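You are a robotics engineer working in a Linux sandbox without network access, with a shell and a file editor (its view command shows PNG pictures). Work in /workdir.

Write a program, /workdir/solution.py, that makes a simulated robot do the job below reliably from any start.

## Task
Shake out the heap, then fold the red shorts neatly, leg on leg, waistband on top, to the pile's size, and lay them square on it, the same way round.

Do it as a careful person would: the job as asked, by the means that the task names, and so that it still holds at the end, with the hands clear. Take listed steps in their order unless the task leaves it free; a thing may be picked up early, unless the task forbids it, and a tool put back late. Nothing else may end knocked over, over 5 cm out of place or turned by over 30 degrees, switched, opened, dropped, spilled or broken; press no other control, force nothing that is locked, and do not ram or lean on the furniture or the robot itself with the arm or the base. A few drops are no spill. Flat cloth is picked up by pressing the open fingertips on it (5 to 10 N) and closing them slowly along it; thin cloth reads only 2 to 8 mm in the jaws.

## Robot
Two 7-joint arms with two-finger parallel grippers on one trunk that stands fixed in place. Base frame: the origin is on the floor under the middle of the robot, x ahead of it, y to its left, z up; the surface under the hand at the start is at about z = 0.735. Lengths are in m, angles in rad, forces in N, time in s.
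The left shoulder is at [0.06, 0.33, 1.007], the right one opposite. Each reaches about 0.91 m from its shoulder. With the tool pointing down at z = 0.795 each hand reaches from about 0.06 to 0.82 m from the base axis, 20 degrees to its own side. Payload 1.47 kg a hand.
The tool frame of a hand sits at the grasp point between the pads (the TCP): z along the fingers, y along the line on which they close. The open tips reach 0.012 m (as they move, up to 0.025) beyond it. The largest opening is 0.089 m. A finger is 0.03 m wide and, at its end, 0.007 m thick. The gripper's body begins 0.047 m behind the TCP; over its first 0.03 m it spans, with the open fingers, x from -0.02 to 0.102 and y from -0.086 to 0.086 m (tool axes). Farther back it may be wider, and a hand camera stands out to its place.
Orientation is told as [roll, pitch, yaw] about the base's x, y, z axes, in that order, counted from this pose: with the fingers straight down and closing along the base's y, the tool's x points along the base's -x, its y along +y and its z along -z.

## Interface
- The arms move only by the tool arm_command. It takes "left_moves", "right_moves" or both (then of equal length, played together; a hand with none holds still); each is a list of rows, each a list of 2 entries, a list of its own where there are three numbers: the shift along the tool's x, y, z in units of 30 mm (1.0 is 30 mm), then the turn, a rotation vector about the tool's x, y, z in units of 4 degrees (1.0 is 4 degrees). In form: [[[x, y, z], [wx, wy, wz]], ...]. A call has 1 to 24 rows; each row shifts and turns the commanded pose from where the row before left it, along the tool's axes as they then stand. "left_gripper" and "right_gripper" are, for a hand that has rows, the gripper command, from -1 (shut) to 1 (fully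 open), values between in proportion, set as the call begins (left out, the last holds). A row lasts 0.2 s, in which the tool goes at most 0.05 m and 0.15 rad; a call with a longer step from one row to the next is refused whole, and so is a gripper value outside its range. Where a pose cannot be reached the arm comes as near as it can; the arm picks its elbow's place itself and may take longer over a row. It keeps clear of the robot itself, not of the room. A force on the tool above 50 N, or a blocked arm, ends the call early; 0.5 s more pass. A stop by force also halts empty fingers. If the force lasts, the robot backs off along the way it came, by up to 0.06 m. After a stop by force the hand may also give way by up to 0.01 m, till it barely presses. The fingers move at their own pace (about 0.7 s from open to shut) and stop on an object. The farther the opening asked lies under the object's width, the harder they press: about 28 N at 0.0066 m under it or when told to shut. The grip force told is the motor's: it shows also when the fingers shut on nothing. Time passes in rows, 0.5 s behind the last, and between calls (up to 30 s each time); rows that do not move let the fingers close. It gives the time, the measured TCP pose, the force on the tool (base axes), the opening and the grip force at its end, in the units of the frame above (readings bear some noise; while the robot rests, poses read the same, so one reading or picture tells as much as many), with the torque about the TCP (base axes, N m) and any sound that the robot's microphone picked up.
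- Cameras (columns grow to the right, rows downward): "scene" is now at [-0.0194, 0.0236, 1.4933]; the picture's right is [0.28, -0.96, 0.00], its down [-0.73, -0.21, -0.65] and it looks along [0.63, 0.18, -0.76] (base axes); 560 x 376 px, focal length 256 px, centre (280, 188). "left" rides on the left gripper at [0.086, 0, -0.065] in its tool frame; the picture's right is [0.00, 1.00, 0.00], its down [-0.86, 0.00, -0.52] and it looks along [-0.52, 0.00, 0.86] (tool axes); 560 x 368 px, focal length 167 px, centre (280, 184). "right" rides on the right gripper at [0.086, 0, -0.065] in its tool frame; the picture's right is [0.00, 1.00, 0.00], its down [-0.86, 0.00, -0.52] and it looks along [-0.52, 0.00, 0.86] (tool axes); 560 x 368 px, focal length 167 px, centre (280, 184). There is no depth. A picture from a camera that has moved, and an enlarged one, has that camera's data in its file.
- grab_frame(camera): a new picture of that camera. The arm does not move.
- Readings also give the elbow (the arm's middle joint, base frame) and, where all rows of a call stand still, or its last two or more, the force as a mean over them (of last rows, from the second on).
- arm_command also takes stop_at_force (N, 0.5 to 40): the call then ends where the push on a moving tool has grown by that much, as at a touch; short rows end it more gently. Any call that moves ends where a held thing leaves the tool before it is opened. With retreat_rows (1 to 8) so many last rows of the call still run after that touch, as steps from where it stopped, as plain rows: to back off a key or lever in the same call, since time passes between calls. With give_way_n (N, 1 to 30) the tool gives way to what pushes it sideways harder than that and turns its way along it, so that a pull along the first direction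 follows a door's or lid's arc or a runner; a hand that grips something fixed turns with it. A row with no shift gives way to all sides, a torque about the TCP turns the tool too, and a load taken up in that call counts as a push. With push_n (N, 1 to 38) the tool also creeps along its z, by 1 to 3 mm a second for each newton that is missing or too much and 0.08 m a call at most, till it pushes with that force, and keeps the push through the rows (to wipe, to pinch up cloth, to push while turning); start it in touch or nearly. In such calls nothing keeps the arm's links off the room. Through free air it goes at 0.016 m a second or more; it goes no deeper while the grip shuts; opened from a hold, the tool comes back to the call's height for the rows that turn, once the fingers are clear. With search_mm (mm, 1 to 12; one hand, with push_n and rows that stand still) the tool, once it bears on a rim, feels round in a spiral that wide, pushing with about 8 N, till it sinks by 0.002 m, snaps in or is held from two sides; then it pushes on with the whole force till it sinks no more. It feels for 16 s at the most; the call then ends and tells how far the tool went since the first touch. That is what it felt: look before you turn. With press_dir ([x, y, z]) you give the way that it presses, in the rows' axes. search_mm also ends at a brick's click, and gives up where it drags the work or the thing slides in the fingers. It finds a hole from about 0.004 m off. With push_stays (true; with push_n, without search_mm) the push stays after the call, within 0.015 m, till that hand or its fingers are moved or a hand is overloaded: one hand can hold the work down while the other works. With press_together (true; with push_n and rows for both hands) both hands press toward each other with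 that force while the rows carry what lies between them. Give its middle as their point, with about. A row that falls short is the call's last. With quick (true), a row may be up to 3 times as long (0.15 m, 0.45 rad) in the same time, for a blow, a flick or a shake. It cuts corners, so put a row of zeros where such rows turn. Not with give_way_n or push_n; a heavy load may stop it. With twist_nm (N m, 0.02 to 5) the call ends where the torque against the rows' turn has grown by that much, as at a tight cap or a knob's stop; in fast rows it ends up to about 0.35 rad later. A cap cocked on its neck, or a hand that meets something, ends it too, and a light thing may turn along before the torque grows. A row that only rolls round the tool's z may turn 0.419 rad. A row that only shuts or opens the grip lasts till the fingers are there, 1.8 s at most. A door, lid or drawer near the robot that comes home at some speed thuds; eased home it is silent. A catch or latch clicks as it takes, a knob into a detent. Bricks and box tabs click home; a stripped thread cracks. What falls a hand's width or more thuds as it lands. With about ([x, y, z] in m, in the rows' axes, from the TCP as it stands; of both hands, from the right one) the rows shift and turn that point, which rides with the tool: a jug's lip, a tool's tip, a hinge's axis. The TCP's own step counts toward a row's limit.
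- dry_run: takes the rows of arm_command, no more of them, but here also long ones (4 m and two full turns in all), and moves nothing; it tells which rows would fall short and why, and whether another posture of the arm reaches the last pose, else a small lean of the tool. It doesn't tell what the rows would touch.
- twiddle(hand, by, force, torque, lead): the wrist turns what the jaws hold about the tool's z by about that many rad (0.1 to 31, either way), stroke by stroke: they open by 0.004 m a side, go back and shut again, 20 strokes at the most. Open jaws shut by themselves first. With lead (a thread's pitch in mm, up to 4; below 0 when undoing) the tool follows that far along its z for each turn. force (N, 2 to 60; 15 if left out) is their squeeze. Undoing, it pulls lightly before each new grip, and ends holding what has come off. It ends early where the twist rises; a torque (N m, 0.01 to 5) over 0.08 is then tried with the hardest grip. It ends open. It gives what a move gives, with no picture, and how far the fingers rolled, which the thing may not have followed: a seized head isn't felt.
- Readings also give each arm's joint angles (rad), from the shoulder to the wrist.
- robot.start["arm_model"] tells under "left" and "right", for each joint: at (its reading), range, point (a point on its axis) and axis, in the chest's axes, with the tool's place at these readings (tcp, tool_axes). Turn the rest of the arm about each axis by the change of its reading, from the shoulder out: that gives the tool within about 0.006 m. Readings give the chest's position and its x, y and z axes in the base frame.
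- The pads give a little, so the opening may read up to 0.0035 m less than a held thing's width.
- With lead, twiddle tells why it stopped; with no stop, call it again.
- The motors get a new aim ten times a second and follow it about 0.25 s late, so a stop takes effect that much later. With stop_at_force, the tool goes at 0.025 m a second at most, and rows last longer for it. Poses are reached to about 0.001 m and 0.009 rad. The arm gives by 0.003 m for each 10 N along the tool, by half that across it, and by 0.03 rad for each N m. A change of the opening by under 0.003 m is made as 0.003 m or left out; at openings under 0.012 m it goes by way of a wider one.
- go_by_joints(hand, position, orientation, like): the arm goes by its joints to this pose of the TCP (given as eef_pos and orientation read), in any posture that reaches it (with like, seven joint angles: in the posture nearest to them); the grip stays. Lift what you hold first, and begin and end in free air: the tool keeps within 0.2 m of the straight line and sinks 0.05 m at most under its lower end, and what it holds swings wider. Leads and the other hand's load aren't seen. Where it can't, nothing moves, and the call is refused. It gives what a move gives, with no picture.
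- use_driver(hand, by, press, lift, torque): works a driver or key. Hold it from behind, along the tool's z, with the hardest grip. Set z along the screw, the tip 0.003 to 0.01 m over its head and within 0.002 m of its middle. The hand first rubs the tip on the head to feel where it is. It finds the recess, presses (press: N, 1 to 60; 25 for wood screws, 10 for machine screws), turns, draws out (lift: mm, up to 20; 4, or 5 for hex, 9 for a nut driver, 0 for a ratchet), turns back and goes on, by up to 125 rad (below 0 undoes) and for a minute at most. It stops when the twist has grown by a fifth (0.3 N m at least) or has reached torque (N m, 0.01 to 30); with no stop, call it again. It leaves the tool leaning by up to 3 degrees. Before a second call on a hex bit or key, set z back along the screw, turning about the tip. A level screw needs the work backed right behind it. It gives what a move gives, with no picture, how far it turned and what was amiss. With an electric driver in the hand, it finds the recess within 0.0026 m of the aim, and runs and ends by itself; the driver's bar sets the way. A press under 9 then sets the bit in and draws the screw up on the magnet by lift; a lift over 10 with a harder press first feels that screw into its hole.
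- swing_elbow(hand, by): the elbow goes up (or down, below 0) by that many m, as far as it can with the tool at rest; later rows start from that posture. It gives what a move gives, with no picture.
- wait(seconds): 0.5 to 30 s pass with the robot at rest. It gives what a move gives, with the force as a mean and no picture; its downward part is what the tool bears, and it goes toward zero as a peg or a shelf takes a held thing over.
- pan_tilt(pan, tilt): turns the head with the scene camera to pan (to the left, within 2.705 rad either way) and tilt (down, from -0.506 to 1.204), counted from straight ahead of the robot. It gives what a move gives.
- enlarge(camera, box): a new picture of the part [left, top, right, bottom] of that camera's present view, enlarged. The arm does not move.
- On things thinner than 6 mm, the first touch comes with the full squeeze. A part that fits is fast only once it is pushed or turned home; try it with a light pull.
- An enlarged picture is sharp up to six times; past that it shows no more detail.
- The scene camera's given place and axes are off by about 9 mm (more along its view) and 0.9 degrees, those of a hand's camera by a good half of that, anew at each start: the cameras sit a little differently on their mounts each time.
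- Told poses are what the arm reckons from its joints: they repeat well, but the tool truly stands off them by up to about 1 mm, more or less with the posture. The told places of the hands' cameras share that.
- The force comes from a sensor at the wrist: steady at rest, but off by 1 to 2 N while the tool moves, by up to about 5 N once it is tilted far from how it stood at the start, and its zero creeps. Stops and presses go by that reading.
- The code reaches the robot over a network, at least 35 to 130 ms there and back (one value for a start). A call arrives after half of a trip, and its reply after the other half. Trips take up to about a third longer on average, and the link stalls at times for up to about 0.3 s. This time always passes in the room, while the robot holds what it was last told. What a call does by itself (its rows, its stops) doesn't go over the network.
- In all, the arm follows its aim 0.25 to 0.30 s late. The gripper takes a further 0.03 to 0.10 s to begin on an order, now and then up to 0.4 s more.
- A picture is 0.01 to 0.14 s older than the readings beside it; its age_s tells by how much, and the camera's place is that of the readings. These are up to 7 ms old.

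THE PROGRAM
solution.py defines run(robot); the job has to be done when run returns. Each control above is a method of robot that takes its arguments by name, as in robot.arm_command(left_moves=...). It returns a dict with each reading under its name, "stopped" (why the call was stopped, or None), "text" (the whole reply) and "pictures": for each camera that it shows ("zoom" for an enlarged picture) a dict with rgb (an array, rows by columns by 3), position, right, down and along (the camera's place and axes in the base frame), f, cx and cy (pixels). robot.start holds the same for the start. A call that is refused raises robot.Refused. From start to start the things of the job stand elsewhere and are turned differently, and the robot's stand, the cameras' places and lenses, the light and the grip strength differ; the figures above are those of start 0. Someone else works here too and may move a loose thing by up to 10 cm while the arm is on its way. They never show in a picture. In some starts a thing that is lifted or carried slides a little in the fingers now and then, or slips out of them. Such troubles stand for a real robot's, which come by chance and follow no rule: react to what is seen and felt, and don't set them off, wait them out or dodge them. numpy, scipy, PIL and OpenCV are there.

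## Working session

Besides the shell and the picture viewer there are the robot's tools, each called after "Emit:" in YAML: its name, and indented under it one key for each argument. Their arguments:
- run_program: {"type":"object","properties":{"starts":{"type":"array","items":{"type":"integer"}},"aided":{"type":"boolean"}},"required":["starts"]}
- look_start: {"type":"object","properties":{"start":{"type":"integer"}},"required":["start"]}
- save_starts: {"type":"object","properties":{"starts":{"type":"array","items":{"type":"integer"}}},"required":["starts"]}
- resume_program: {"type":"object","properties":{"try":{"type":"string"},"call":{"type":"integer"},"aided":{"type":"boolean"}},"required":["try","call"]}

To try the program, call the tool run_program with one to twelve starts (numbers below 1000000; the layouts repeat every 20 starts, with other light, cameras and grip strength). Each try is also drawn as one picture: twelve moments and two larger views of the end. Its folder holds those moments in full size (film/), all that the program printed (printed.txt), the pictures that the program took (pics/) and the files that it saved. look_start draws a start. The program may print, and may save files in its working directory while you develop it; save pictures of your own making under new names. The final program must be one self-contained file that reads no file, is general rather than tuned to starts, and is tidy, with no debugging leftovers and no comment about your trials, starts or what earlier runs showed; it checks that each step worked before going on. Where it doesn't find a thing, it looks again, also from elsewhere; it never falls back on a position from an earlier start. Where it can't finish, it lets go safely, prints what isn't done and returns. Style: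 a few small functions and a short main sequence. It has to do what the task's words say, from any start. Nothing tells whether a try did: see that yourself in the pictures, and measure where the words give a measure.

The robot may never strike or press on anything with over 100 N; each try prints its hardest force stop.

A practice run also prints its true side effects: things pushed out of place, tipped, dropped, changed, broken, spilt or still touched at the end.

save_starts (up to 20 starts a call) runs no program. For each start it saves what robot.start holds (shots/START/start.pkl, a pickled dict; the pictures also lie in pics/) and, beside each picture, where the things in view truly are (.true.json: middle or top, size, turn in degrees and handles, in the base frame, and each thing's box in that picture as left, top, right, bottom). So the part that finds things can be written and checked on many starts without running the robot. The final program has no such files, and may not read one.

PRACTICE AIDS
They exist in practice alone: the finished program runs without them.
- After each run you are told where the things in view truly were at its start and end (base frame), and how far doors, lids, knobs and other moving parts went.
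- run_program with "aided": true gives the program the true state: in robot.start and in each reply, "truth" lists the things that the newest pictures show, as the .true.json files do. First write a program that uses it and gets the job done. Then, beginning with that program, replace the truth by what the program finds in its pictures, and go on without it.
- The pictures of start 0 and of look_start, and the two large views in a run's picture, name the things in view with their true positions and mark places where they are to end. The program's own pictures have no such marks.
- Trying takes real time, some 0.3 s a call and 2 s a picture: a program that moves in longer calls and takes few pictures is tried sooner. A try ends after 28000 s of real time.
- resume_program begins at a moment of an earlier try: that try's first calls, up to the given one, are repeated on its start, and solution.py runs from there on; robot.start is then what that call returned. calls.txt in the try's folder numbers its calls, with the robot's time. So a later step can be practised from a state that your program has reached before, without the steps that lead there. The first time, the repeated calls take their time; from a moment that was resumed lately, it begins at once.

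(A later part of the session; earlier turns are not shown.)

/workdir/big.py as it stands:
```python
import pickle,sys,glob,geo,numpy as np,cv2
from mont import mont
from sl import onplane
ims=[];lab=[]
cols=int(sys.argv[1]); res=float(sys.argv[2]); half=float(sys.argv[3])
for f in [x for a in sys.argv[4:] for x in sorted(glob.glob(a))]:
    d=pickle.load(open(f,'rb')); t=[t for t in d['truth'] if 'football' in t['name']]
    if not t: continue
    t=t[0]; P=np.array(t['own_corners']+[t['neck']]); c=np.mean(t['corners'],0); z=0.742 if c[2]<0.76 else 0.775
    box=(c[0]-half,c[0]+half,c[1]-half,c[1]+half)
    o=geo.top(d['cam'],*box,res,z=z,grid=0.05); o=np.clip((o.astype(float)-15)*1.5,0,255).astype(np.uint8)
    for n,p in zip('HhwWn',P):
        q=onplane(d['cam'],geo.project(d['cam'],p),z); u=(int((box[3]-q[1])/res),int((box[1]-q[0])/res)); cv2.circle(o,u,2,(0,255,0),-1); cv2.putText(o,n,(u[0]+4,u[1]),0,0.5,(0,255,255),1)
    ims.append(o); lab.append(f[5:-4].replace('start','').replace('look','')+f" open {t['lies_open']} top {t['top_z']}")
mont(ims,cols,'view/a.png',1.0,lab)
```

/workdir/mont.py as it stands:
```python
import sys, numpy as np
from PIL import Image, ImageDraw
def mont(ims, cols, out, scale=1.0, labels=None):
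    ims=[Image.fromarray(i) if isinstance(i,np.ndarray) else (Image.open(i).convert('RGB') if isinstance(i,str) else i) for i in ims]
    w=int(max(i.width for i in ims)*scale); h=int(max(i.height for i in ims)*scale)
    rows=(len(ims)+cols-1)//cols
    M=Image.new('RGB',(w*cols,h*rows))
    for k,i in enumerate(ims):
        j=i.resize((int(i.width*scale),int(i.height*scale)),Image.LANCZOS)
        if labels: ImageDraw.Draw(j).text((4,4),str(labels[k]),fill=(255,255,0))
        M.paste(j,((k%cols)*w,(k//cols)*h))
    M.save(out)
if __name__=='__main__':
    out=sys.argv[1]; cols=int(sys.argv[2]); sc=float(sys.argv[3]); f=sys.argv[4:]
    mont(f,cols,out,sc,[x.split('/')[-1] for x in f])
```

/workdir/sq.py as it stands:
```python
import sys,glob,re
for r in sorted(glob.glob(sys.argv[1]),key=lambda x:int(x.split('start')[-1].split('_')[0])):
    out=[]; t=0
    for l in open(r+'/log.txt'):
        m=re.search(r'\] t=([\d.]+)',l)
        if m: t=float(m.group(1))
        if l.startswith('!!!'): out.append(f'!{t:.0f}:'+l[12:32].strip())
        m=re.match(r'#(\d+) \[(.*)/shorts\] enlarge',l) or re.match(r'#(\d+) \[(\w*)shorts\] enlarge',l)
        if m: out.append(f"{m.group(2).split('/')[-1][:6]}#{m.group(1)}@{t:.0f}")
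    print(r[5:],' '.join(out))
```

Emit:
run_program:
  starts: [0,1,2,5,6,7,8,9,11,12,13,14]
  aided: true

```text
start 0: the program ran to its end; ended at 342 s after 131 calls; force stops 0; side effects: none; picture: runs/008_start0/film.png
truly, at the start (base frame, m): red football shorts middle [0.581, 0.169, 0.768], its own corners (two of the hem, then the upper outer ends) [[0.53, 0.179, 0.736], [0.535, 0.061, 0.736], [0.644, 0.047, 0.739], [0.671, 0.197, 0.738]], the middle of its top edge [0.6, 0.092, 0.736], 18% lying open; folded red shorts middle [0.667, -0.266, 0.759], turned -79.0 degrees; folded red shorts middle [0.661, -0.261, 0.743], turned -81.0 degrees
truly, at the end (base frame, m): red football shorts middle [0.502, 0.181, 0.744], its own corners (two of the hem, then the upper outer ends) [[0.432, -0.115, 0.748], [0.344, 0.531, 0.747], [0.74, 0.312, 0.739], [0.632, -0.01, 0.736]], the middle of its top edge [0.708, 0.135, 0.737], 64% lying open; folded red shorts middle [0.667, -0.266, 0.759], turned -79.0 degrees; folded red shorts middle [0.661, -0.261, 0.743], turned -81.0 degrees
truly, parts that move: light switch rocker turns from -7 (shut) to 7 (open) degrees: 7 at the start, 7 to 7 on the way, 7 at the end
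time limit

start 1: the program ran to its end; ended at 342 s after 129 calls; force stops 0; side effects: shorts is still touched; picture: runs/008_start1/film.png
truly, at the start (base frame, m): red football shorts middle [0.529, 0.051, 0.768], its own corners (two of the hem, then the upper outer ends) [[0.58, 0.042, 0.736], [0.575, 0.159, 0.736], [0.466, 0.173, 0.739], [0.439, 0.024, 0.738]], the middle of its top edge [0.51, 0.128, 0.736], 18% lying open; folded red shorts middle [0.579, -0.278, 0.759], turned -83.0 degrees; folded red shorts middle [0.572, -0.276, 0.743], turned -86.0 degrees
truly, at the end (base frame, m): red football shorts middle [0.715, 0.172, 1.003], its own corners (two of the hem, then the upper outer ends) [[0.703, 0.298, 0.803], [0.801, 0.282, 0.814], [0.755, 0.037, 0.922], [0.721, 0.03, 0.946]], the middle of its top edge [0.707, 0.008, 1.1], 14% lying open
truly, parts that move: light switch rocker turns from -7 (shut) to 7 (open) degrees: 7 at the start, 7 to 7 on the way, 7 at the end
Starting over: the cloth slipped from the fingers
Starting over: the fingers missed the cloth
time limit

start 2: the program ran to its end; ended at 341 s after 139 calls; force stops 0; side effects: shorts is still touched; picture: runs/008_start2/film.png
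truly, at the start (base frame, m): red football shorts middle [0.481, 0.219, 0.768], its own corners (two of the hem, then the upper outer ends) [[0.43, 0.229, 0.736], [0.435, 0.111, 0.736], [0.544, 0.097, 0.739], [0.571, 0.246, 0.738]], the middle of its top edge [0.5, 0.142, 0.736], 18% lying open; folded red shorts middle [0.451, -0.158, 0.759], turned -86.0 degrees; folded red shorts middle [0.444, -0.158, 0.743], turned -88.0 degrees
truly, at the end (base frame, m): red football shorts middle [0.435, 0.35, 0.752], its own corners (two of the hem, then the upper outer ends) [[0.329, 0.123, 0.737], [0.443, 0.683, 0.763], [0.447, 0.381, 0.736], [0.46, 0.136, 0.748]], the middle of its top edge [0.502, 0.203, 0.737], 39% lying open; folded red shorts middle [0.444, -0.158, 0.743], turned -88.0 degrees; folded red shorts middle [0.452, -0.159, 0.759], turned -86.0 degrees; towel middle [0.747, 0.618, 0.753], its own corners [[0.785, 0.657, 0.736], [0.828, 0.549, 0.736], [0.767, 0.504, 0.736], [0.673, 0.679, 0.736]], 30% lying open
truly, parts that move: light switch rocker turns from -7 (shut) to 7 (open) degrees: 7 at the start, 7 to 7 on the way, 7 at the end
time limit

start 5: the program ran to its end; ended at 302 s after 128 calls; force stops 0; side effects: none; picture: runs/008_start5/film.png
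truly, at the start (base frame, m): red football shorts middle [0.581, 0.069, 0.768], its own corners (two of the hem, then the upper outer ends) [[0.53, 0.079, 0.736], [0.535, -0.039, 0.736], [0.644, -0.053, 0.739], [0.671, 0.097, 0.738]], the middle of its top edge [0.6, -0.008, 0.736], 18% lying open; folded red shorts middle [0.607, -0.381, 0.759], turned -93.0 degrees; folded red shorts middle [0.599, -0.379, 0.743], turned -95.0 degrees
truly, at the end (base frame, m): red football shorts middle [0.589, -0.358, 0.78], its own corners (two of the hem, then the upper outer ends) [[0.637, -0.289, 0.771], [0.511, -0.51, 0.778], [0.777, -0.296, 0.785], [0.527, -0.498, 0.79]], the middle of its top edge [0.642, -0.4, 0.792], 30% lying open; folded red shorts middle [0.607, -0.381, 0.759], turned -93.0 degrees; folded red shorts middle [0.599, -0.379, 0.743], turned -95.0 degrees
truly, parts that move: light switch rocker turns from -7 (shut) to 7 (open) degrees: 7 at the start, 7 to 7 on the way, 7 at the end
returned at 302.1

start 6: the program ran to its end; ended at 342 s after 130 calls; force stops 0; side effects: shorts is still touched; picture: runs/008_start6/film.png
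truly, at the start (base frame, m): red football shorts middle [0.581, 0.219, 0.768], its own corners (two of the hem, then the upper outer ends) [[0.53, 0.229, 0.736], [0.535, 0.111, 0.736], [0.644, 0.097, 0.739], [0.671, 0.247, 0.738]], the middle of its top edge [0.6, 0.142, 0.736], 18% lying open; folded red shorts middle [0.581, -0.174, 0.759], turned -74.0 degrees; folded red shorts middle [0.572, -0.167, 0.743], turned -76.0 degrees
truly, at the end (base frame, m): red football shorts middle [0.628, 0.261, 0.763], its own corners (two of the hem, then the upper outer ends) [[0.647, 0.247, 0.802], [0.646, 0.169, 0.743], [0.608, 0.253, 0.737], [0.522, 0.322, 0.769]], the middle of its top edge [0.552, 0.29, 0.737], 19% lying open; folded red shorts middle [0.572, -0.167, 0.743], turned -76.0 degrees; towel middle [0.847, 0.618, 0.753], its own corners [[0.885, 0.657, 0.736], [0.928, 0.549, 0.736], [0.867, 0.504, 0.736], [0.773, 0.679, 0.736]], 30% lying open; folded red shorts middle [0.581, -0.174, 0.759], turned -74.0 degrees
truly, parts that move: light switch rocker turns from -7 (shut) to 7 (open) degrees: 7 at the start, 7 to 7 on the way, 7 at the end
Starting over: the cloth slipped from the fingers
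time limit

start 7: the program ran to its end; ended at 320 s after 126 calls; force stops 0; side effects: shorts is still touched; picture: runs/008_start7/film.png
truly, at the start (base frame, m): red football shorts middle [0.431, 0.019, 0.768], its own corners (two of the hem, then the upper outer ends) [[0.38, 0.029, 0.736], [0.385, -0.089, 0.736], [0.494, -0.103, 0.739], [0.521, 0.046, 0.738]], the middle of its top edge [0.45, -0.058, 0.736], 18% lying open; folded red shorts middle [0.463, -0.397, 0.759], turned -99.0 degrees; folded red shorts middle [0.458, -0.388, 0.743], turned -101.0 degrees
truly, at the end (base frame, m): red football shorts middle [0.362, 0.072, 0.744], its own corners (two of the hem, then the upper outer ends) [[0.216, -0.272, 0.769], [0.228, 0.373, 0.766], [0.546, 0.242, 0.736], [0.574, -0.076, 0.748]], the middle of its top edge [0.566, 0.087, 0.737], 66% lying open; towel middle [0.697, 0.418, 0.753], its own corners [[0.735, 0.457, 0.736], [0.778, 0.349, 0.736], [0.717, 0.304, 0.736], [0.624, 0.479, 0.736]], 30% lying open; folded red shorts middle [0.458, -0.388, 0.743], turned -101.0 degrees; folded red shorts middle [0.463, -0.397, 0.759], turned -99.0 degrees
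truly, parts that move: light switch rocker turns from -7 (shut) to 7 (open) degrees: 7 at the start, 7 to 7 on the way, 7 at the end
Starting over: the cloth slipped from the fingers
Starting over: the fingers missed the cloth
Starting over: the fingers missed the cloth
returned at 320.1

start 8: the program ran to its end; ended at 341 s after 144 calls; force stops 0; side effects: shorts is still touched; picture: runs/008_start8/film.png
truly, at the start (base frame, m): red football shorts middle [0.529, 0.151, 0.768], its own corners (two of the hem, then the upper outer ends) [[0.58, 0.141, 0.736], [0.575, 0.259, 0.736], [0.466, 0.273, 0.739], [0.439, 0.124, 0.738]], the middle of its top edge [0.51, 0.228, 0.736], 18% lying open; folded red shorts middle [0.591, -0.164, 0.759], turned -86.0 degrees; folded red shorts middle [0.584, -0.163, 0.743], turned -89.0 degrees
truly, at the end (base frame, m): red football shorts middle [0.548, 0.237, 0.765], its own corners (two of the hem, then the upper outer ends) [[0.68, 0.194, 0.741], [0.486, 0.302, 0.736], [0.536, 0.256, 0.765], [0.567, 0.136, 0.737]], the middle of its top edge [0.487, 0.219, 0.759], 19% lying open; folded red shorts middle [0.584, -0.163, 0.743], turned -89.0 degrees; folded red shorts middle [0.591, -0.164, 0.759], turned -86.0 degrees; towel middle [0.796, 0.567, 0.752], its own corners [[0.835, 0.606, 0.736], [0.878, 0.498, 0.736], [0.811, 0.444, 0.736], [0.724, 0.628, 0.736]], 30% lying open
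truly, parts that move: light switch rocker turns from -7 (shut) to 7 (open) degrees: 7 at the start, 7 to 7 on the way, 7 at the end
Starting over: the cloth slipped from the fingers
time limit

start 9: the program ran to its end; ended at 242 s after 90 calls; force stops 0; side effects: none; picture: runs/008_start9/film.png
truly, at the start (base frame, m): red football shorts middle [0.529, 0.151, 0.768], its own corners (two of the hem, then the upper outer ends) [[0.58, 0.141, 0.736], [0.575, 0.259, 0.736], [0.466, 0.273, 0.739], [0.439, 0.124, 0.738]], the middle of its top edge [0.51, 0.228, 0.736], 18% lying open; folded red shorts middle [0.498, -0.283, 0.759], turned -92.0 degrees; folded red shorts middle [0.489, -0.282, 0.743], turned -94.0 degrees
truly, at the end (base frame, m): red football shorts middle [0.583, 0.359, 0.752], its own corners (two of the hem, then the upper outer ends) [[0.518, 0.65, 0.736], [0.613, 0.057, 0.75], [0.626, 0.144, 0.738], [0.687, 0.506, 0.746]], the middle of its top edge [0.636, 0.335, 0.737], 34% lying open; light switch rocker middle [0.936, 0.55, 1.193], turned to 7.0 degrees (shut -7.0, open 7.0)
truly, parts that move: light switch rocker turns from -7 (shut) to 7 (open) degrees: 7 at the start, 7 to 7 on the way, 7 at the end
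Starting over: the cloth slipped from the fingers
Starting over: the cloth slipped from the fingers
Starting over: the cloth slipped from the fingers
returned at 241.5

start 11: the program ran to its end; ended at 290 s after 109 calls; force stops 0; side effects: none; picture: runs/008_start11/film.png
truly, at the start (base frame, m): red football shorts middle [0.531, 0.119, 0.768], its own corners (two of the hem, then the upper outer ends) [[0.48, 0.129, 0.736], [0.485, 0.011, 0.736], [0.594, -0.003, 0.739], [0.621, 0.146, 0.738]], the middle of its top edge [0.55, 0.042, 0.736], 18% lying open; folded red shorts middle [0.62, -0.32, 0.759], turned -111.0 degrees; folded red shorts middle [0.626, -0.306, 0.743], turned -114.0 degrees
truly, at the end (base frame, m): red football shorts middle [0.519, -0.078, 0.765], its own corners (two of the hem, then the upper outer ends) [[0.502, -0.106, 0.736], [0.387, -0.02, 0.738], [0.649, -0.103, 0.74], [0.663, -0.159, 0.773]], the middle of its top edge [0.611, -0.128, 0.755], 22% lying open
truly, parts that move: light switch rocker turns from -7 (shut) to 7 (open) degrees: 7 at the start, 7 to 7 on the way, 7 at the end
Starting over: the cloth slipped from the fingers
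Starting over: the fingers missed the cloth
Starting over: the cloth slipped from the fingers
returned at 290.1

start 12: the program ran to its end; ended at 321 s after 128 calls; force stops 0; side effects: none; picture: runs/008_start12/film.png
truly, at the start (base frame, m): red football shorts middle [0.529, 0.051, 0.768], its own corners (two of the hem, then the upper outer ends) [[0.58, 0.042, 0.736], [0.575, 0.159, 0.736], [0.466, 0.173, 0.739], [0.439, 0.024, 0.738]], the middle of its top edge [0.51, 0.128, 0.736], 18% lying open; folded red shorts middle [0.592, -0.368, 0.759], turned -70.0 degrees; folded red shorts middle [0.58, -0.358, 0.743], turned -73.0 degrees
truly, at the end (base frame, m): red football shorts middle [0.594, -0.328, 0.781], its own corners (two of the hem, then the upper outer ends) [[0.729, -0.4, 0.753], [0.663, -0.151, 0.751], [0.703, -0.239, 0.799], [0.69, -0.496, 0.79]], the middle of its top edge [0.665, -0.33, 0.786], 35% lying open; folded red shorts middle [0.592, -0.368, 0.759], turned -70.0 degrees; folded red shorts middle [0.58, -0.358, 0.743], turned -73.0 degrees
truly, parts that move: light switch rocker turns from -7 (shut) to 7 (open) degrees: 7 at the start, 7 to 7 on the way, 7 at the end
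returned at 320.3

start 13: the program ran to its end; ended at 341 s after 144 calls; force stops 0; side effects: shorts is still touched; picture: runs/008_start13/film.png
truly, at the start (base frame, m): red football shorts middle [0.529, 0.051, 0.768], its own corners (two of the hem, then the upper outer ends) [[0.58, 0.042, 0.736], [0.575, 0.159, 0.736], [0.466, 0.173, 0.739], [0.439, 0.024, 0.738]], the middle of its top edge [0.51, 0.128, 0.736], 18% lying open; folded red shorts middle [0.552, -0.335, 0.759], turned -69.0 degrees; folded red shorts middle [0.539, -0.325, 0.743], turned -72.0 degrees
truly, at the end (base frame, m): red football shorts middle [0.493, 0.305, 0.752], its own corners (two of the hem, then the upper outer ends) [[0.557, 0.072, 0.743], [0.566, 0.339, 0.744], [0.582, 0.466, 0.737], [0.534, 0.144, 0.739]], the middle of its top edge [0.585, 0.292, 0.739], 37% lying open; folded red shorts middle [0.539, -0.325, 0.743], turned -72.0 degrees; folded red shorts middle [0.552, -0.335, 0.759], turned -69.0 degrees
Starting over: an arm did not get through
Starting over: the cloth slipped from the fingers
time limit

start 14: the program ran to its end; ended at 343 s after 141 calls; force stops 0; side effects: none; picture: runs/008_start14/film.png
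truly, at the start (base frame, m): red football shorts middle [0.529, 0.051, 0.768], its own corners (two of the hem, then the upper outer ends) [[0.58, 0.042, 0.736], [0.575, 0.159, 0.736], [0.466, 0.173, 0.739], [0.439, 0.024, 0.738]], the middle of its top edge [0.51, 0.128, 0.736], 18% lying open; folded red shorts middle [0.626, -0.384, 0.759], turned -88.0 degrees; folded red shorts middle [0.619, -0.385, 0.743], turned -90.0 degrees
truly, at the end (base frame, m): red football shorts middle [0.486, 0.092, 0.743], its own corners (two of the hem, then the upper outer ends) [[0.346, 0.415, 0.757], [0.307, -0.249, 0.76], [0.694, -0.057, 0.74], [0.691, 0.217, 0.746]], the middle of its top edge [0.64, 0.052, 0.737], 67% lying open; folded red shorts middle [0.626, -0.384, 0.759], turned -88.0 degrees; folded red shorts middle [0.619, -0.385, 0.743], turned -90.0 degrees; towel middle [0.797, 0.468, 0.753], its own corners [[0.835, 0.507, 0.736], [0.878, 0.399, 0.736], [0.817, 0.354, 0.736], [0.724, 0.529, 0.736]], 30% lying open
truly, parts that move: light switch rocker turns from -7 (shut) to 7 (open) degrees: 7 at the start, 7 to 7 on the way, 7 at the end
Starting over: the legs do not lie together
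time limit
```

```bash
cd /workdir; python3 sq.py 'runs/008*'; for s in 1 6 7 8 9 11 13; do echo == $s; grep -B5 'SETBACK' runs/008_start$s/log.txt | grep -E '^#|SETB' | cut -c1-330; done
```

```text
008_start0 grasp_#17@20 drag_o#23@41 drag_o#32@62 spread#42@90 drag_o#52@122 spread#62@150 spread#73@178 spread#86@216 drag_o#97@252 spread#107@280 spread#118@306 spread#130@340
008_start1 grasp_#17@23 drag_o#23@44 drag_o#32@66 !83:the cloth slipped fr grasp_#43@100 drag_o#49@122 drag_o#58@149 spread#68@171 !188:the fingers missed t grasp_#79@208 drag_o#85@225 drag_o#94@250 spread#104@274 spread#115@307
008_start2 grasp_#17@22 drag_o#23@43 drag_o#32@64 spread#42@89 drag_o#52@120 spread#62@143 spread#73@171 spread#84@198 drag_o#95@228 drag_o#106@257 spread#116@282 drag_o#126@309 drag_o#135@331
008_start5 grasp_#17@20 drag_o#23@42 drag_o#32@63 spread#42@90 spread#53@121 spread#64@151 take_w#83@194 take_h#96@223 folded#110@258
008_start6 grasp_#16@19 drag_o#22@39 drag_o#31@60 spread#41@87 drag_o#51@116 spread#61@144 spread#73@176 spread#85@210 shake_#88@217 drag_o#96@241 spread#106@266 drag_o#116@298 !318:the cloth slipped fr grasp_#129@338
008_start7 grasp_#17@19 drag_o#23@38 drag_o#32@58 !76:the cloth slipped fr grasp_#43@90 drag_o#49@109 drag_o#58@131 spread#69@160 !178:the fingers missed t grasp_#83@199 drag_o#89@221 drag_o#98@243 spread#109@272 spread#121@304 !320:the fingers missed t
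008_start8 grasp_#17@22 drag_o#23@40 drag_o#32@61 spread#42@85 drag_o#52@111 drag_o#61@136 spread#71@159 spread#82@188 take_w#101@235 take_h#113@259 folded#128@290 !312:the cloth slipped fr grasp_#143@336
008_start9 grasp_#17@23 drag_o#23@43 drag_o#32@64 !84:the cloth slipped fr grasp_#43@98 drag_o#49@119 drag_o#58@144 !163:the cloth slipped fr grasp_#69@178 drag_o#75@196 drag_o#84@221 !242:the cloth slipped fr
008_start11 grasp_#17@22 drag_o#23@44 drag_o#32@70 spread#42@99 !124:the cloth slipped fr grasp_#57@144 drag_o#63@162 drag_o#72@183 spread#82@206 spread#93@232 !252:the fingers missed t grasp_#105@274 !290:the cloth slipped fr
008_start12 grasp_#17@24 drag_o#23@46 drag_o#32@69 spread#42@98 spread#53@125 spread#64@158 take_w#83@212 take_h#96@241 folded#110@274
008_start13 grasp_#17@19 drag_o#23@37 drag_o#32@61 spread#42@88 spread#53@115 spread#64@143 take_w#84@195 take_h#96@219 folded#110@252 !260:an arm did not get t grasp_#117@269 drag_o#127@292 !309:the cloth slipped fr grasp_#135@314 drag_o#141@333
008_start14 grasp_#17@22 drag_o#23@41 drag_o#32@67 spread#42@91 spread#53@122 spread#66@154 take_w#85@201 take_h#97@227 !227:the legs do not lie grasp_#103@243 drag_o#109@262 drag_o#118@285 spread#128@308 spread#139@336
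== 1
#36 [shake_out/pinch/stay] t=79.1 w=662 l:[0.478, 0.559, 0.785, 0.002, 0.0, -0.3] F=[0.5, -0.4, -0.1] op=0.0032 r:[0.498, -0.062, 0.764, -0.079, -0.002, 0.009] F=[-0.8, 0.6, 6.9] op=0.0016 
#37 [shake_out/spread/shake_taut/move] t=83.2 w=703 l:[0.578, 0.426, 1.264, -0.004, 0.883, -0.338] F=[-2.2, 1.3, -1.0] op=0.0032 r:[0.576, -0.177, 1.262, -0.081, 0.867, 0.738] F=[-0.4, 0.1, 0.1] op=0.0 
!!! SETBACK the cloth slipped from the fingers
#72 [pinch_waistband/pinch/stay] t=182.0 w=1574 l:[0.655, 0.203, 0.762, -1.816, 0.0, 0.0] F=[0.5, -0.4, 6.4] op=0.0131 r:[0.583, -0.083, 0.764, 1.332, 0.0, 0.001] F=[-2.1, -0.4, 6.7] op=0.0125 
#73 [pinch_waistband/pinch/stay] t=187.6 w=1636 l:[0.655, 0.203, 0.762, -1.815, 0.006, -0.004] F=[-0.5, -0.2, 7.5] op=0.0061 r:[0.584, -0.083, 0.763, 1.323, 0.004, 0.004] F=[-1.9, -0.6, 7.8] op=0.0008 
!!! SETBACK the fingers missed the cloth
== 6
#121 [shake_out/spread/shake_taut/move] t=315.6 w=3283 l:[0.627, 0.571, 1.265, -0.004, 0.829, -0.153] F=[0.5, -2.8, 1.2] op=0.0024 r:[0.629, -0.05, 1.261, 0.016, 0.805, 0.884] F=[-0.1, 2.4, 0.6] op=0.0024 
#122 [shake_out/spread/shake_taut/move] t=318.5 w=3344 l:[0.628, 0.627, 1.264, -0.004, 0.826, -0.152] F=[0.7, -1.1, 2.3] op=0.0 r:[0.629, -0.106, 1.26, 0.014, 0.808, 0.88] F=[0.0, 1.3, 0.1] op=0.0024 stopped in row 2 (left hand): the held thing left the tool; the commanded pose is now the measured one
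!!! SETBACK the cloth slipped from the fingers
== 7
#37 [shake_out/spread/shake_taut/move] t=73.2 w=603 l:[0.488, 0.347, 1.264, 0.002, 0.895, -0.455] F=[-0.6, -1.3, -0.7] op=0.0048 r:[0.486, -0.269, 1.262, -0.162, 0.886, 0.622] F=[0.4, 1.2, -1.4] op=0.0048 
#38 [shake_out/spread/shake_taut/move] t=75.8 w=628 l:[0.488, 0.395, 1.263, 0.002, 0.895, -0.455] F=[-0.7, -0.4, -1.3] op=0.0048 r:[0.485, -0.317, 1.261, -0.163, 0.893, 0.623] F=[0.2, 0.0, -0.1] op=0.0 stopped in row 2 (right hand): the held thing left the tool; the commanded pose is now the measured one
!!! SETBACK the cloth slipped from the fingers
#75 [pinch_waistband/pinch/stay] t=176.9 w=1468 l:[0.596, 0.161, 0.764, -1.704, -0.003, 0.0] F=[-2.7, 0.4, 7.8] op=0.0163 r:[0.562, -0.09, 0.764, 1.446, -0.003, 0.0] F=[-3.2, -0.1, 8.1] op=0.0161 
#76 [pinch_waistband/pinch/stay] t=178.3 w=1484 l:[0.597, 0.16, 0.762, -1.704, -0.001, 0.002] F=[-2.6, 0.9, 7.1] op=0.0 r:[0.563, -0.09, 0.764, 1.447, -0.005, -0.001] F=[-3.0, -0.2, 7.5] op=0.0029 
!!! SETBACK the fingers missed the cloth
#125 [pinch_waistband/pinch/stay] t=314.5 w=2898 l:[0.546, 0.219, 0.763, -1.5, -0.002, 0.002] F=[-2.9, -0.4, 8.1] op=0.0163 r:[0.565, -0.052, 0.764, 1.644, 0.002, 0.005] F=[-0.8, 0.1, 7.4] op=0.0163 
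#126 [pinch_waistband/pinch/stay] t=320.1 w=3035 l:[0.547, 0.219, 0.762, -1.5, -0.0, 0.002] F=[-0.4, 0.5, 6.3] op=0.0 r:[0.566, -0.052, 0.765, 1.644, 0.002, 0.009] F=[0.2, -0.3, 6.8] op=0.0072 
!!! SETBACK the fingers missed the cloth
== 8
#135 [fold_onto_pile/_snap] enlarge
#136 [fold_onto_pile/move] t=311.8 w=3152 l:[0.627, 0.239, 1.043, -1.806, 0.431, -0.296] F=[0.2, 0.7, 0.1] op=0.0 r:[0.575, 0.036, 1.042, 1.332, 0.505, 0.464] F=[-0.5, 0.7, -1.8] op=0.0056 stopped in row 18 (left hand): the held thing left the tool; the commanded pose is now the measured one
!!! SETBACK the cloth slipped from the fingers
== 9
#37 [shake_out/spread/shake_taut/move] t=81.0 w=628 l:[0.578, 0.469, 1.265, -0.004, 0.864, -0.271] F=[-0.1, -1.4, -1.7] op=0.0032 r:[0.579, -0.137, 1.26, -0.005, 0.834, 0.819] F=[-0.6, -1.9, -3.9] op=0.0024 
#38 [shake_out/spread/shake_taut/move] t=83.9 w=653 l:[0.578, 0.522, 1.264, 0.002, 0.872, -0.263] F=[-0.2, 0.4, -1.9] op=0.0032 r:[0.578, -0.19, 1.261, -0.015, 0.839, 0.814] F=[-0.5, -2.9, -2.5] op=0.0 stopped in row 2 (right hand): the held thing left the tool; the commanded pose is now the measured one
!!! SETBACK the cloth slipped from the fingers
#63 [shake_out/spread/shake_taut/move] t=160.9 w=1334 l:[0.577, 0.456, 1.265, 0.002, 0.872, -0.288] F=[0.1, -0.3, -1.8] op=0.0024 r:[0.58, -0.12, 1.26, -0.163, 0.825, 0.832] F=[0.2, -2.2, -4.2] op=0.0024 
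#64 [shake_out/spread/shake_taut/move] t=163.4 w=1366 l:[0.577, 0.506, 1.267, 0.003, 0.88, -0.286] F=[-0.4, 0.1, -1.9] op=0.0024 r:[0.58, -0.171, 1.262, -0.168, 0.831, 0.831] F=[-0.5, -3.4, -2.2] op=0.0003 stopped in row 2 (right hand): the held thing left the tool; the commanded pose is now the measured one
!!! SETBACK the cloth slipped from the fingers
#89 [shake_out/spread/shake_taut/move] t=238.9 w=2010 l:[0.578, 0.46, 1.265, -0.001, 0.87, -0.276] F=[0.4, -1.2, -1.0] op=0.0029 r:[0.576, -0.128, 1.261, 0.108, 0.836, 0.82] F=[0.2, -1.9, -3.8] op=0.0035 
#90 [shake_out/spread/shake_taut/move] t=241.5 w=2040 l:[0.578, 0.511, 1.265, -0.004, 0.872, -0.278] F=[0.0, 0.3, -0.4] op=0.0 r:[0.576, -0.18, 1.262, 0.108, 0.836, 0.823] F=[-0.1, -3.4, -2.6] op=0.0 stopped in row 2 (right hand): the held thing left the tool; the commanded pose is now the measured one
!!! SETBACK the cloth slipped from the fingers
== 11
#49 [shake_out/spread/shake_taut/move] t=123.3 w=1085 l:[0.578, 0.488, 1.26, 1.43, 0.891, -0.397] F=[0.1, -1.7, -2.5] op=0.0025 r:[0.578, -0.215, 1.265, 0.065, 0.827, 0.841] F=[0.3, -0.7, 0.2] op=0.0025 stopped in row 3 (left hand): the force on the tool changed by as much as was asked; the commanded pose now lies on the row's l
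#50 [shake_out/spread/shake_taut/move] t=124.5 w=1100 l:[0.577, 0.479, 1.265, 1.432, 0.863, -0.245] F=[1.1, -1.2, -1.9] op=0.0025 r:[0.577, -0.206, 1.265, 0.064, 0.873, 0.705] F=[0.0, 0.1, 0.2] op=0.0 
!!! SETBACK the cloth slipped from the fingers
#98 [pinch_waistband/pinch/stay] t=246.2 w=2087 l:[0.68, 0.254, 0.764, -1.606, 0.004, -0.002] F=[-1.2, -0.5, 7.0] op=0.0161 r:[0.673, 0.013, 0.764, 1.548, 0.007, -0.0] F=[-0.8, 0.7, 6.3] op=0.0143 
#99 [pinch_waistband/pinch/stay] t=251.8 w=2155 l:[0.68, 0.255, 0.762, -1.606, 0.007, -0.004] F=[-2.1, -0.2, 8.3] op=0.0 r:[0.673, 0.012, 0.764, 1.55, 0.002, 0.002] F=[-0.8, 0.0, 6.4] op=0.0068 
!!! SETBACK the fingers missed the cloth
#108 [shake_out/drag_out/move] t=288.6 w=2473 l:[0.478, -0.051, 1.399, -0.001, 0.522, -0.633] F=[1.3, -0.8, -2.8] op=0.0025 r:[0.402, -0.628, 1.022, -0.002, -0.0, -0.002] F=[0.1, 0.0, 0.2] op=0.0512 
#109 [shake_out/drag_out/shake] t=290.1 w=2503 l:[0.477, -0.051, 1.399, -0.003, 0.526, -0.635] F=[0.4, -0.9, -0.6] op=0.0009 r:[0.402, -0.629, 1.022, -0.002, -0.0, -0.002] F=[0.2, -0.3, 0.3] op=0.0512 stopped in row 4 (left hand): the held thing left the tool; the commanded pose is now the measured one
!!! SETBACK the cloth slipped from the fingers
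== 13
#112 [fold_onto_pile/pinch/move] t=258.4 w=2421 l:[0.651, 0.257, 0.845, -2.639, -0.089, -0.012] F=[0.0, 0.0, -0.4] op=0.0513 r:[0.349, 0.148, 0.848, -0.111, 0.529, -0.065] F=[0.3, -0.5, 0.4] op=0.0515 
#113 [fold_onto_pile/pinch/move] t=260.2 w=2423 l:[0.661, 0.238, 0.836, -2.771, -0.094, -0.016] F=[-0.7, 0.4, -1.5] op=0.0513 r:[0.343, 0.188, 0.837, -0.108, 0.548, -0.069] F=[-1.0, -0.7, -0.3] op=0.0515 stopped in row 3 (left hand): the arm was blocked (arm near the other arm); the commanded pose is now the measured one
!!! SETBACK an arm did not get through
#132 [shake_out/pinch/stay] t=305.3 w=2887 l:[0.446, 0.17, 0.765, -0.346, 0.003, -0.001] F=[-1.0, -0.2, 6.7] op=0.0071 r:[0.399, -0.63, 1.02, 0.002, 0.004, 0.0] F=[0.0, -0.2, -0.4] op=0.0515 
#133 [shake_out/drag_out/move] t=308.6 w=2957 l:[0.472, 0.003, 1.238, -0.109, 0.33, -0.398] F=[0.2, -0.1, -0.4] op=0.0 r:[0.4, -0.63, 1.02, 0.002, 0.002, 0.0] F=[0.2, 0.0, -0.6] op=0.0515 stopped in row 13 (left hand): the held thing left the tool; the commanded pose is now the measured one
!!! SETBACK the cloth slipped from the fingers
```

```bash
cd /workdir && ls runs/008_start5 runs/008_start12 | grep look; python3 big.py 5 0.0019 0.38 'runs/008_start5/look0[6-9]*' 'runs/008_start5/look1[0-5]*' 'runs/008_start12/look0[6-9]*' 'runs/008_start12/look1[0-5]*'
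```

```text
look01_pile.pkl
look02_grasp_heap.pkl
look03_drag_out.pkl
look04_drag_out.pkl
look05_spread.pkl
look06_spread.pkl
look07_spread.pkl
look08_x_hang_and_lay_shake.pkl
look09_take_waist_corners.pkl
look10_x_take_waist_corners_pinch.pkl
look11_x_hang_and_lay_shake.pkl
look12_take_hem_corners.pkl
look13_x_take_hem_corners_pinch.pkl
look14_x_lay_doubled_shake.pkl
look15_folded_piece.pkl
look16_pile.pkl
look17_x_fold_onto_pile_pinch.pkl
look18_x_fold_onto_pile_stay.pkl
look19_x_fold_onto_pile_let_go.pkl
look20_pile.pkl
look01_pile.pkl
look02_grasp_heap.pkl
look03_drag_out.pkl
look04_drag_out.pkl
look05_spread.pkl
look06_spread.pkl
look07_spread.pkl
look08_x_hang_and_lay_shake.pkl
look09_take_waist_corners.pkl
look10_x_take_waist_corners_pinch.pkl
look11_x_hang_and_lay_shake.pkl
look12_take_hem_corners.pkl
look13_x_take_hem_corners_pinch.pkl
look14_x_lay_doubled_shake.pkl
look15_folded_piece.pkl
look16_pile.pkl
look17_x_fold_onto_pile_pinch.pkl
look18_x_fold_onto_pile_stay.pkl
look19_x_fold_onto_pile_let_go.pkl
look20_pile.pkl
```

View /workdir/view/a.png

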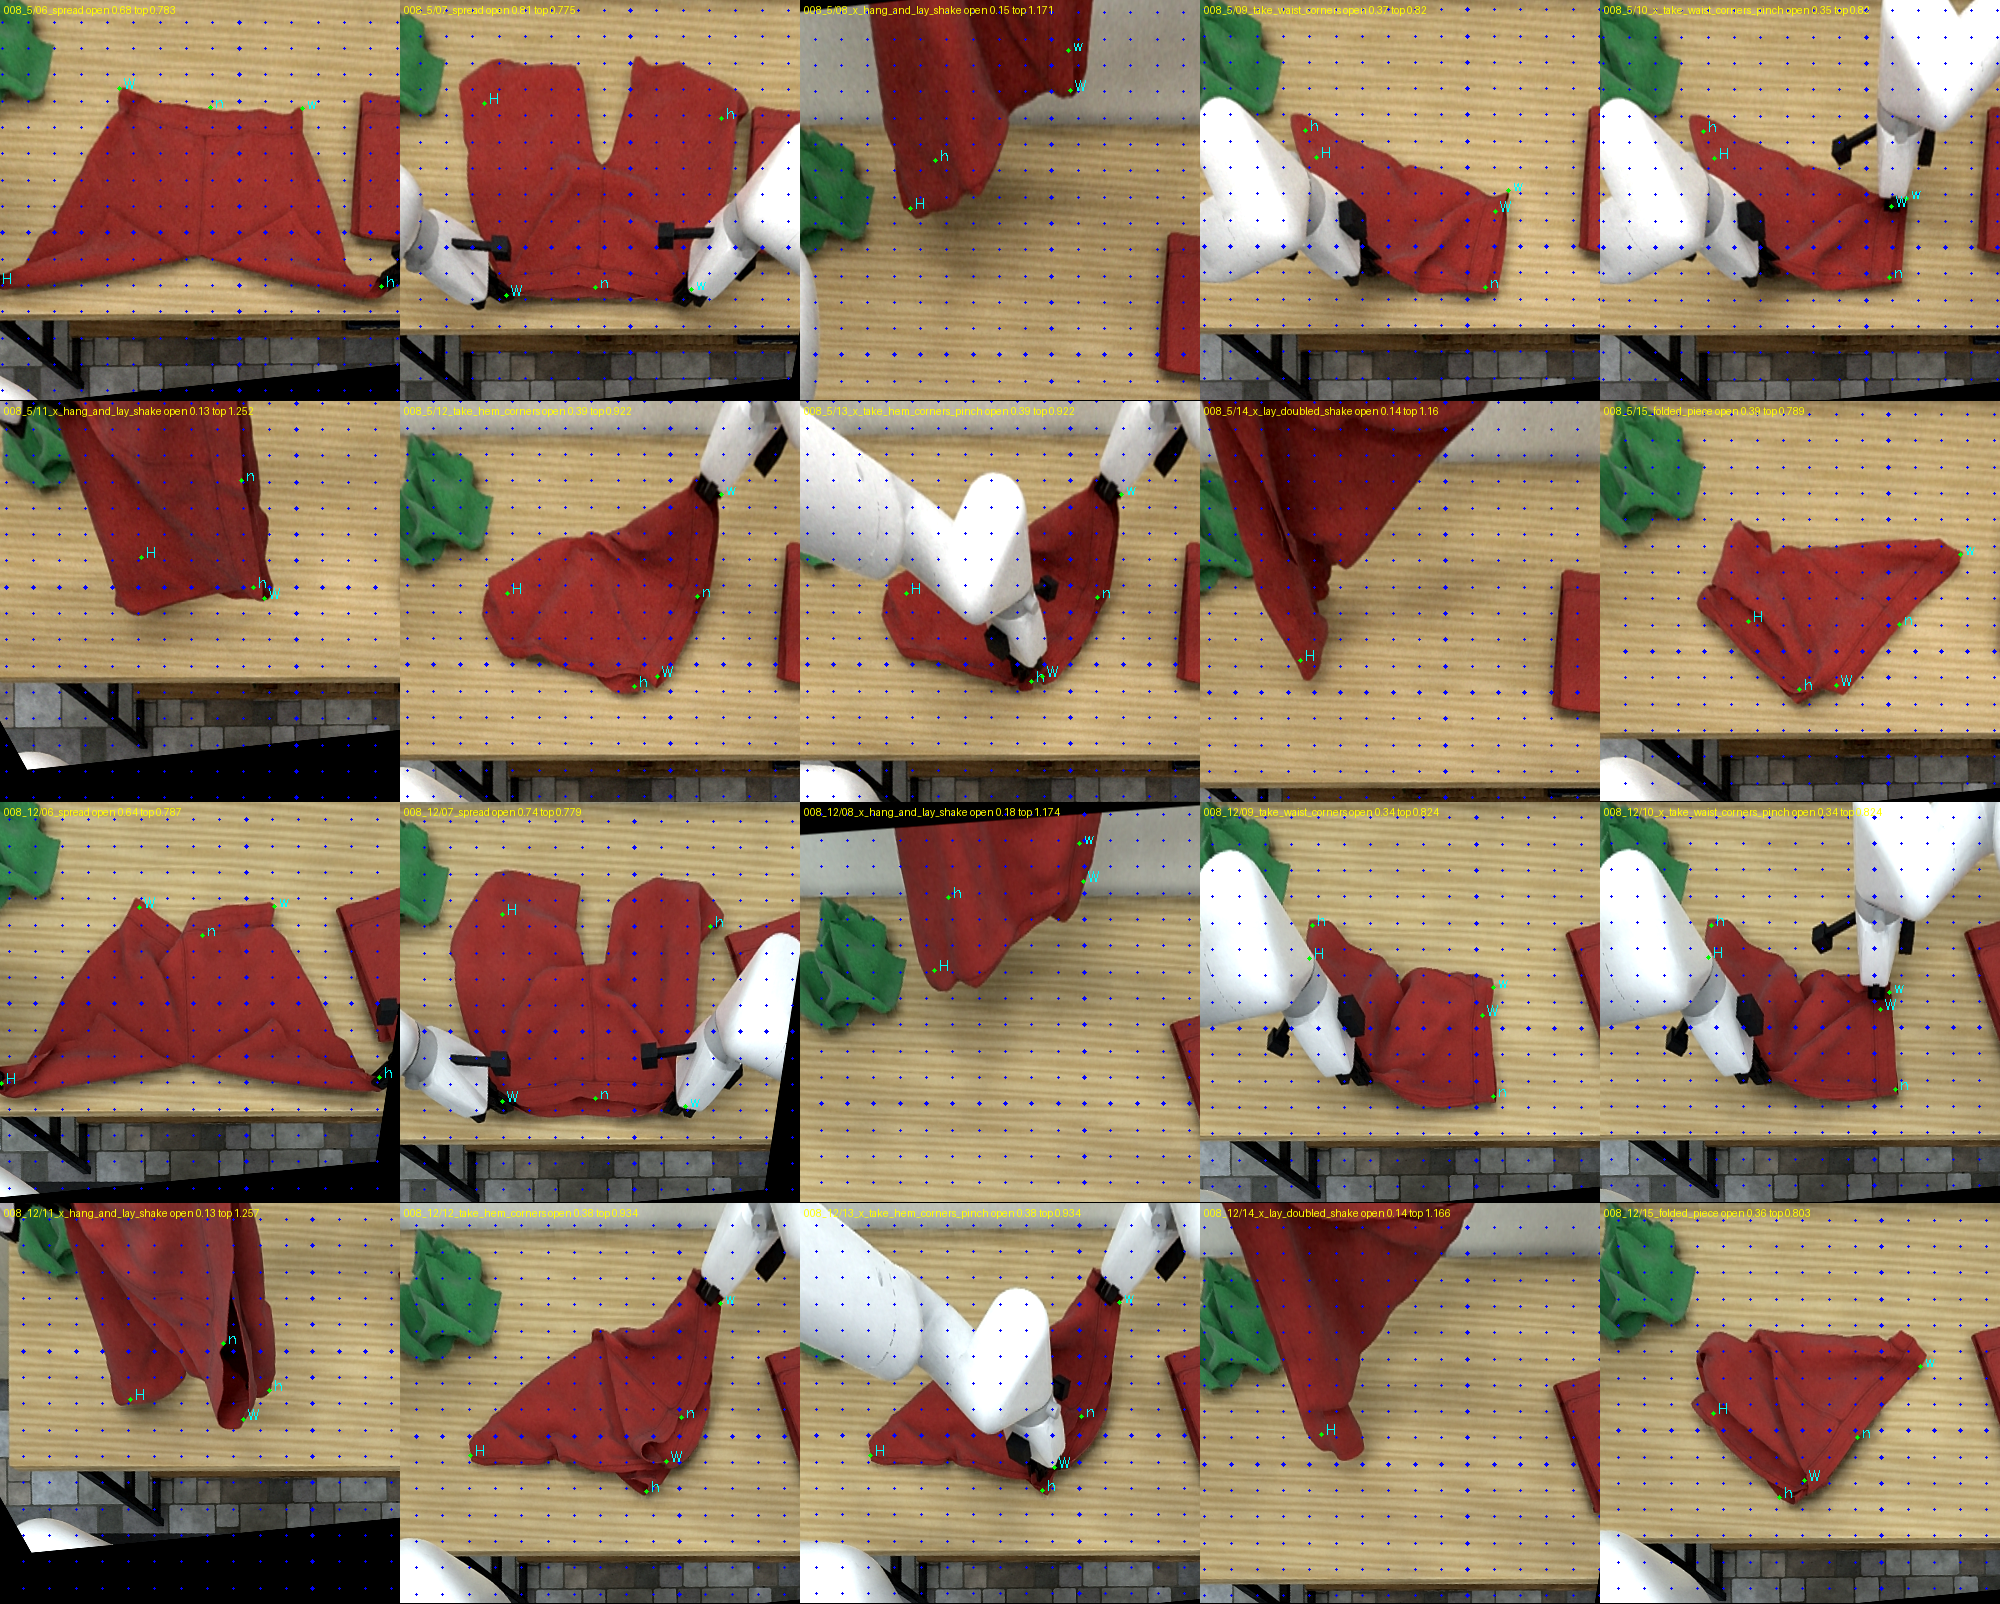

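```bash
cd /workdir && python3 big.py 6 0.0023 0.38 'runs/008_start8/look08*' 'runs/008_start8/look1[0-6]*' 'runs/008_start8/look18*' 'runs/008_start13/look07*' 'runs/008_start13/look09*' 'runs/008_start13/look1[0-5]*' 'runs/008_start14/look07*' 'runs/008_start14/look09*' 'runs/008_start14/look1[0-2]*'
```

```text
(no output)
```

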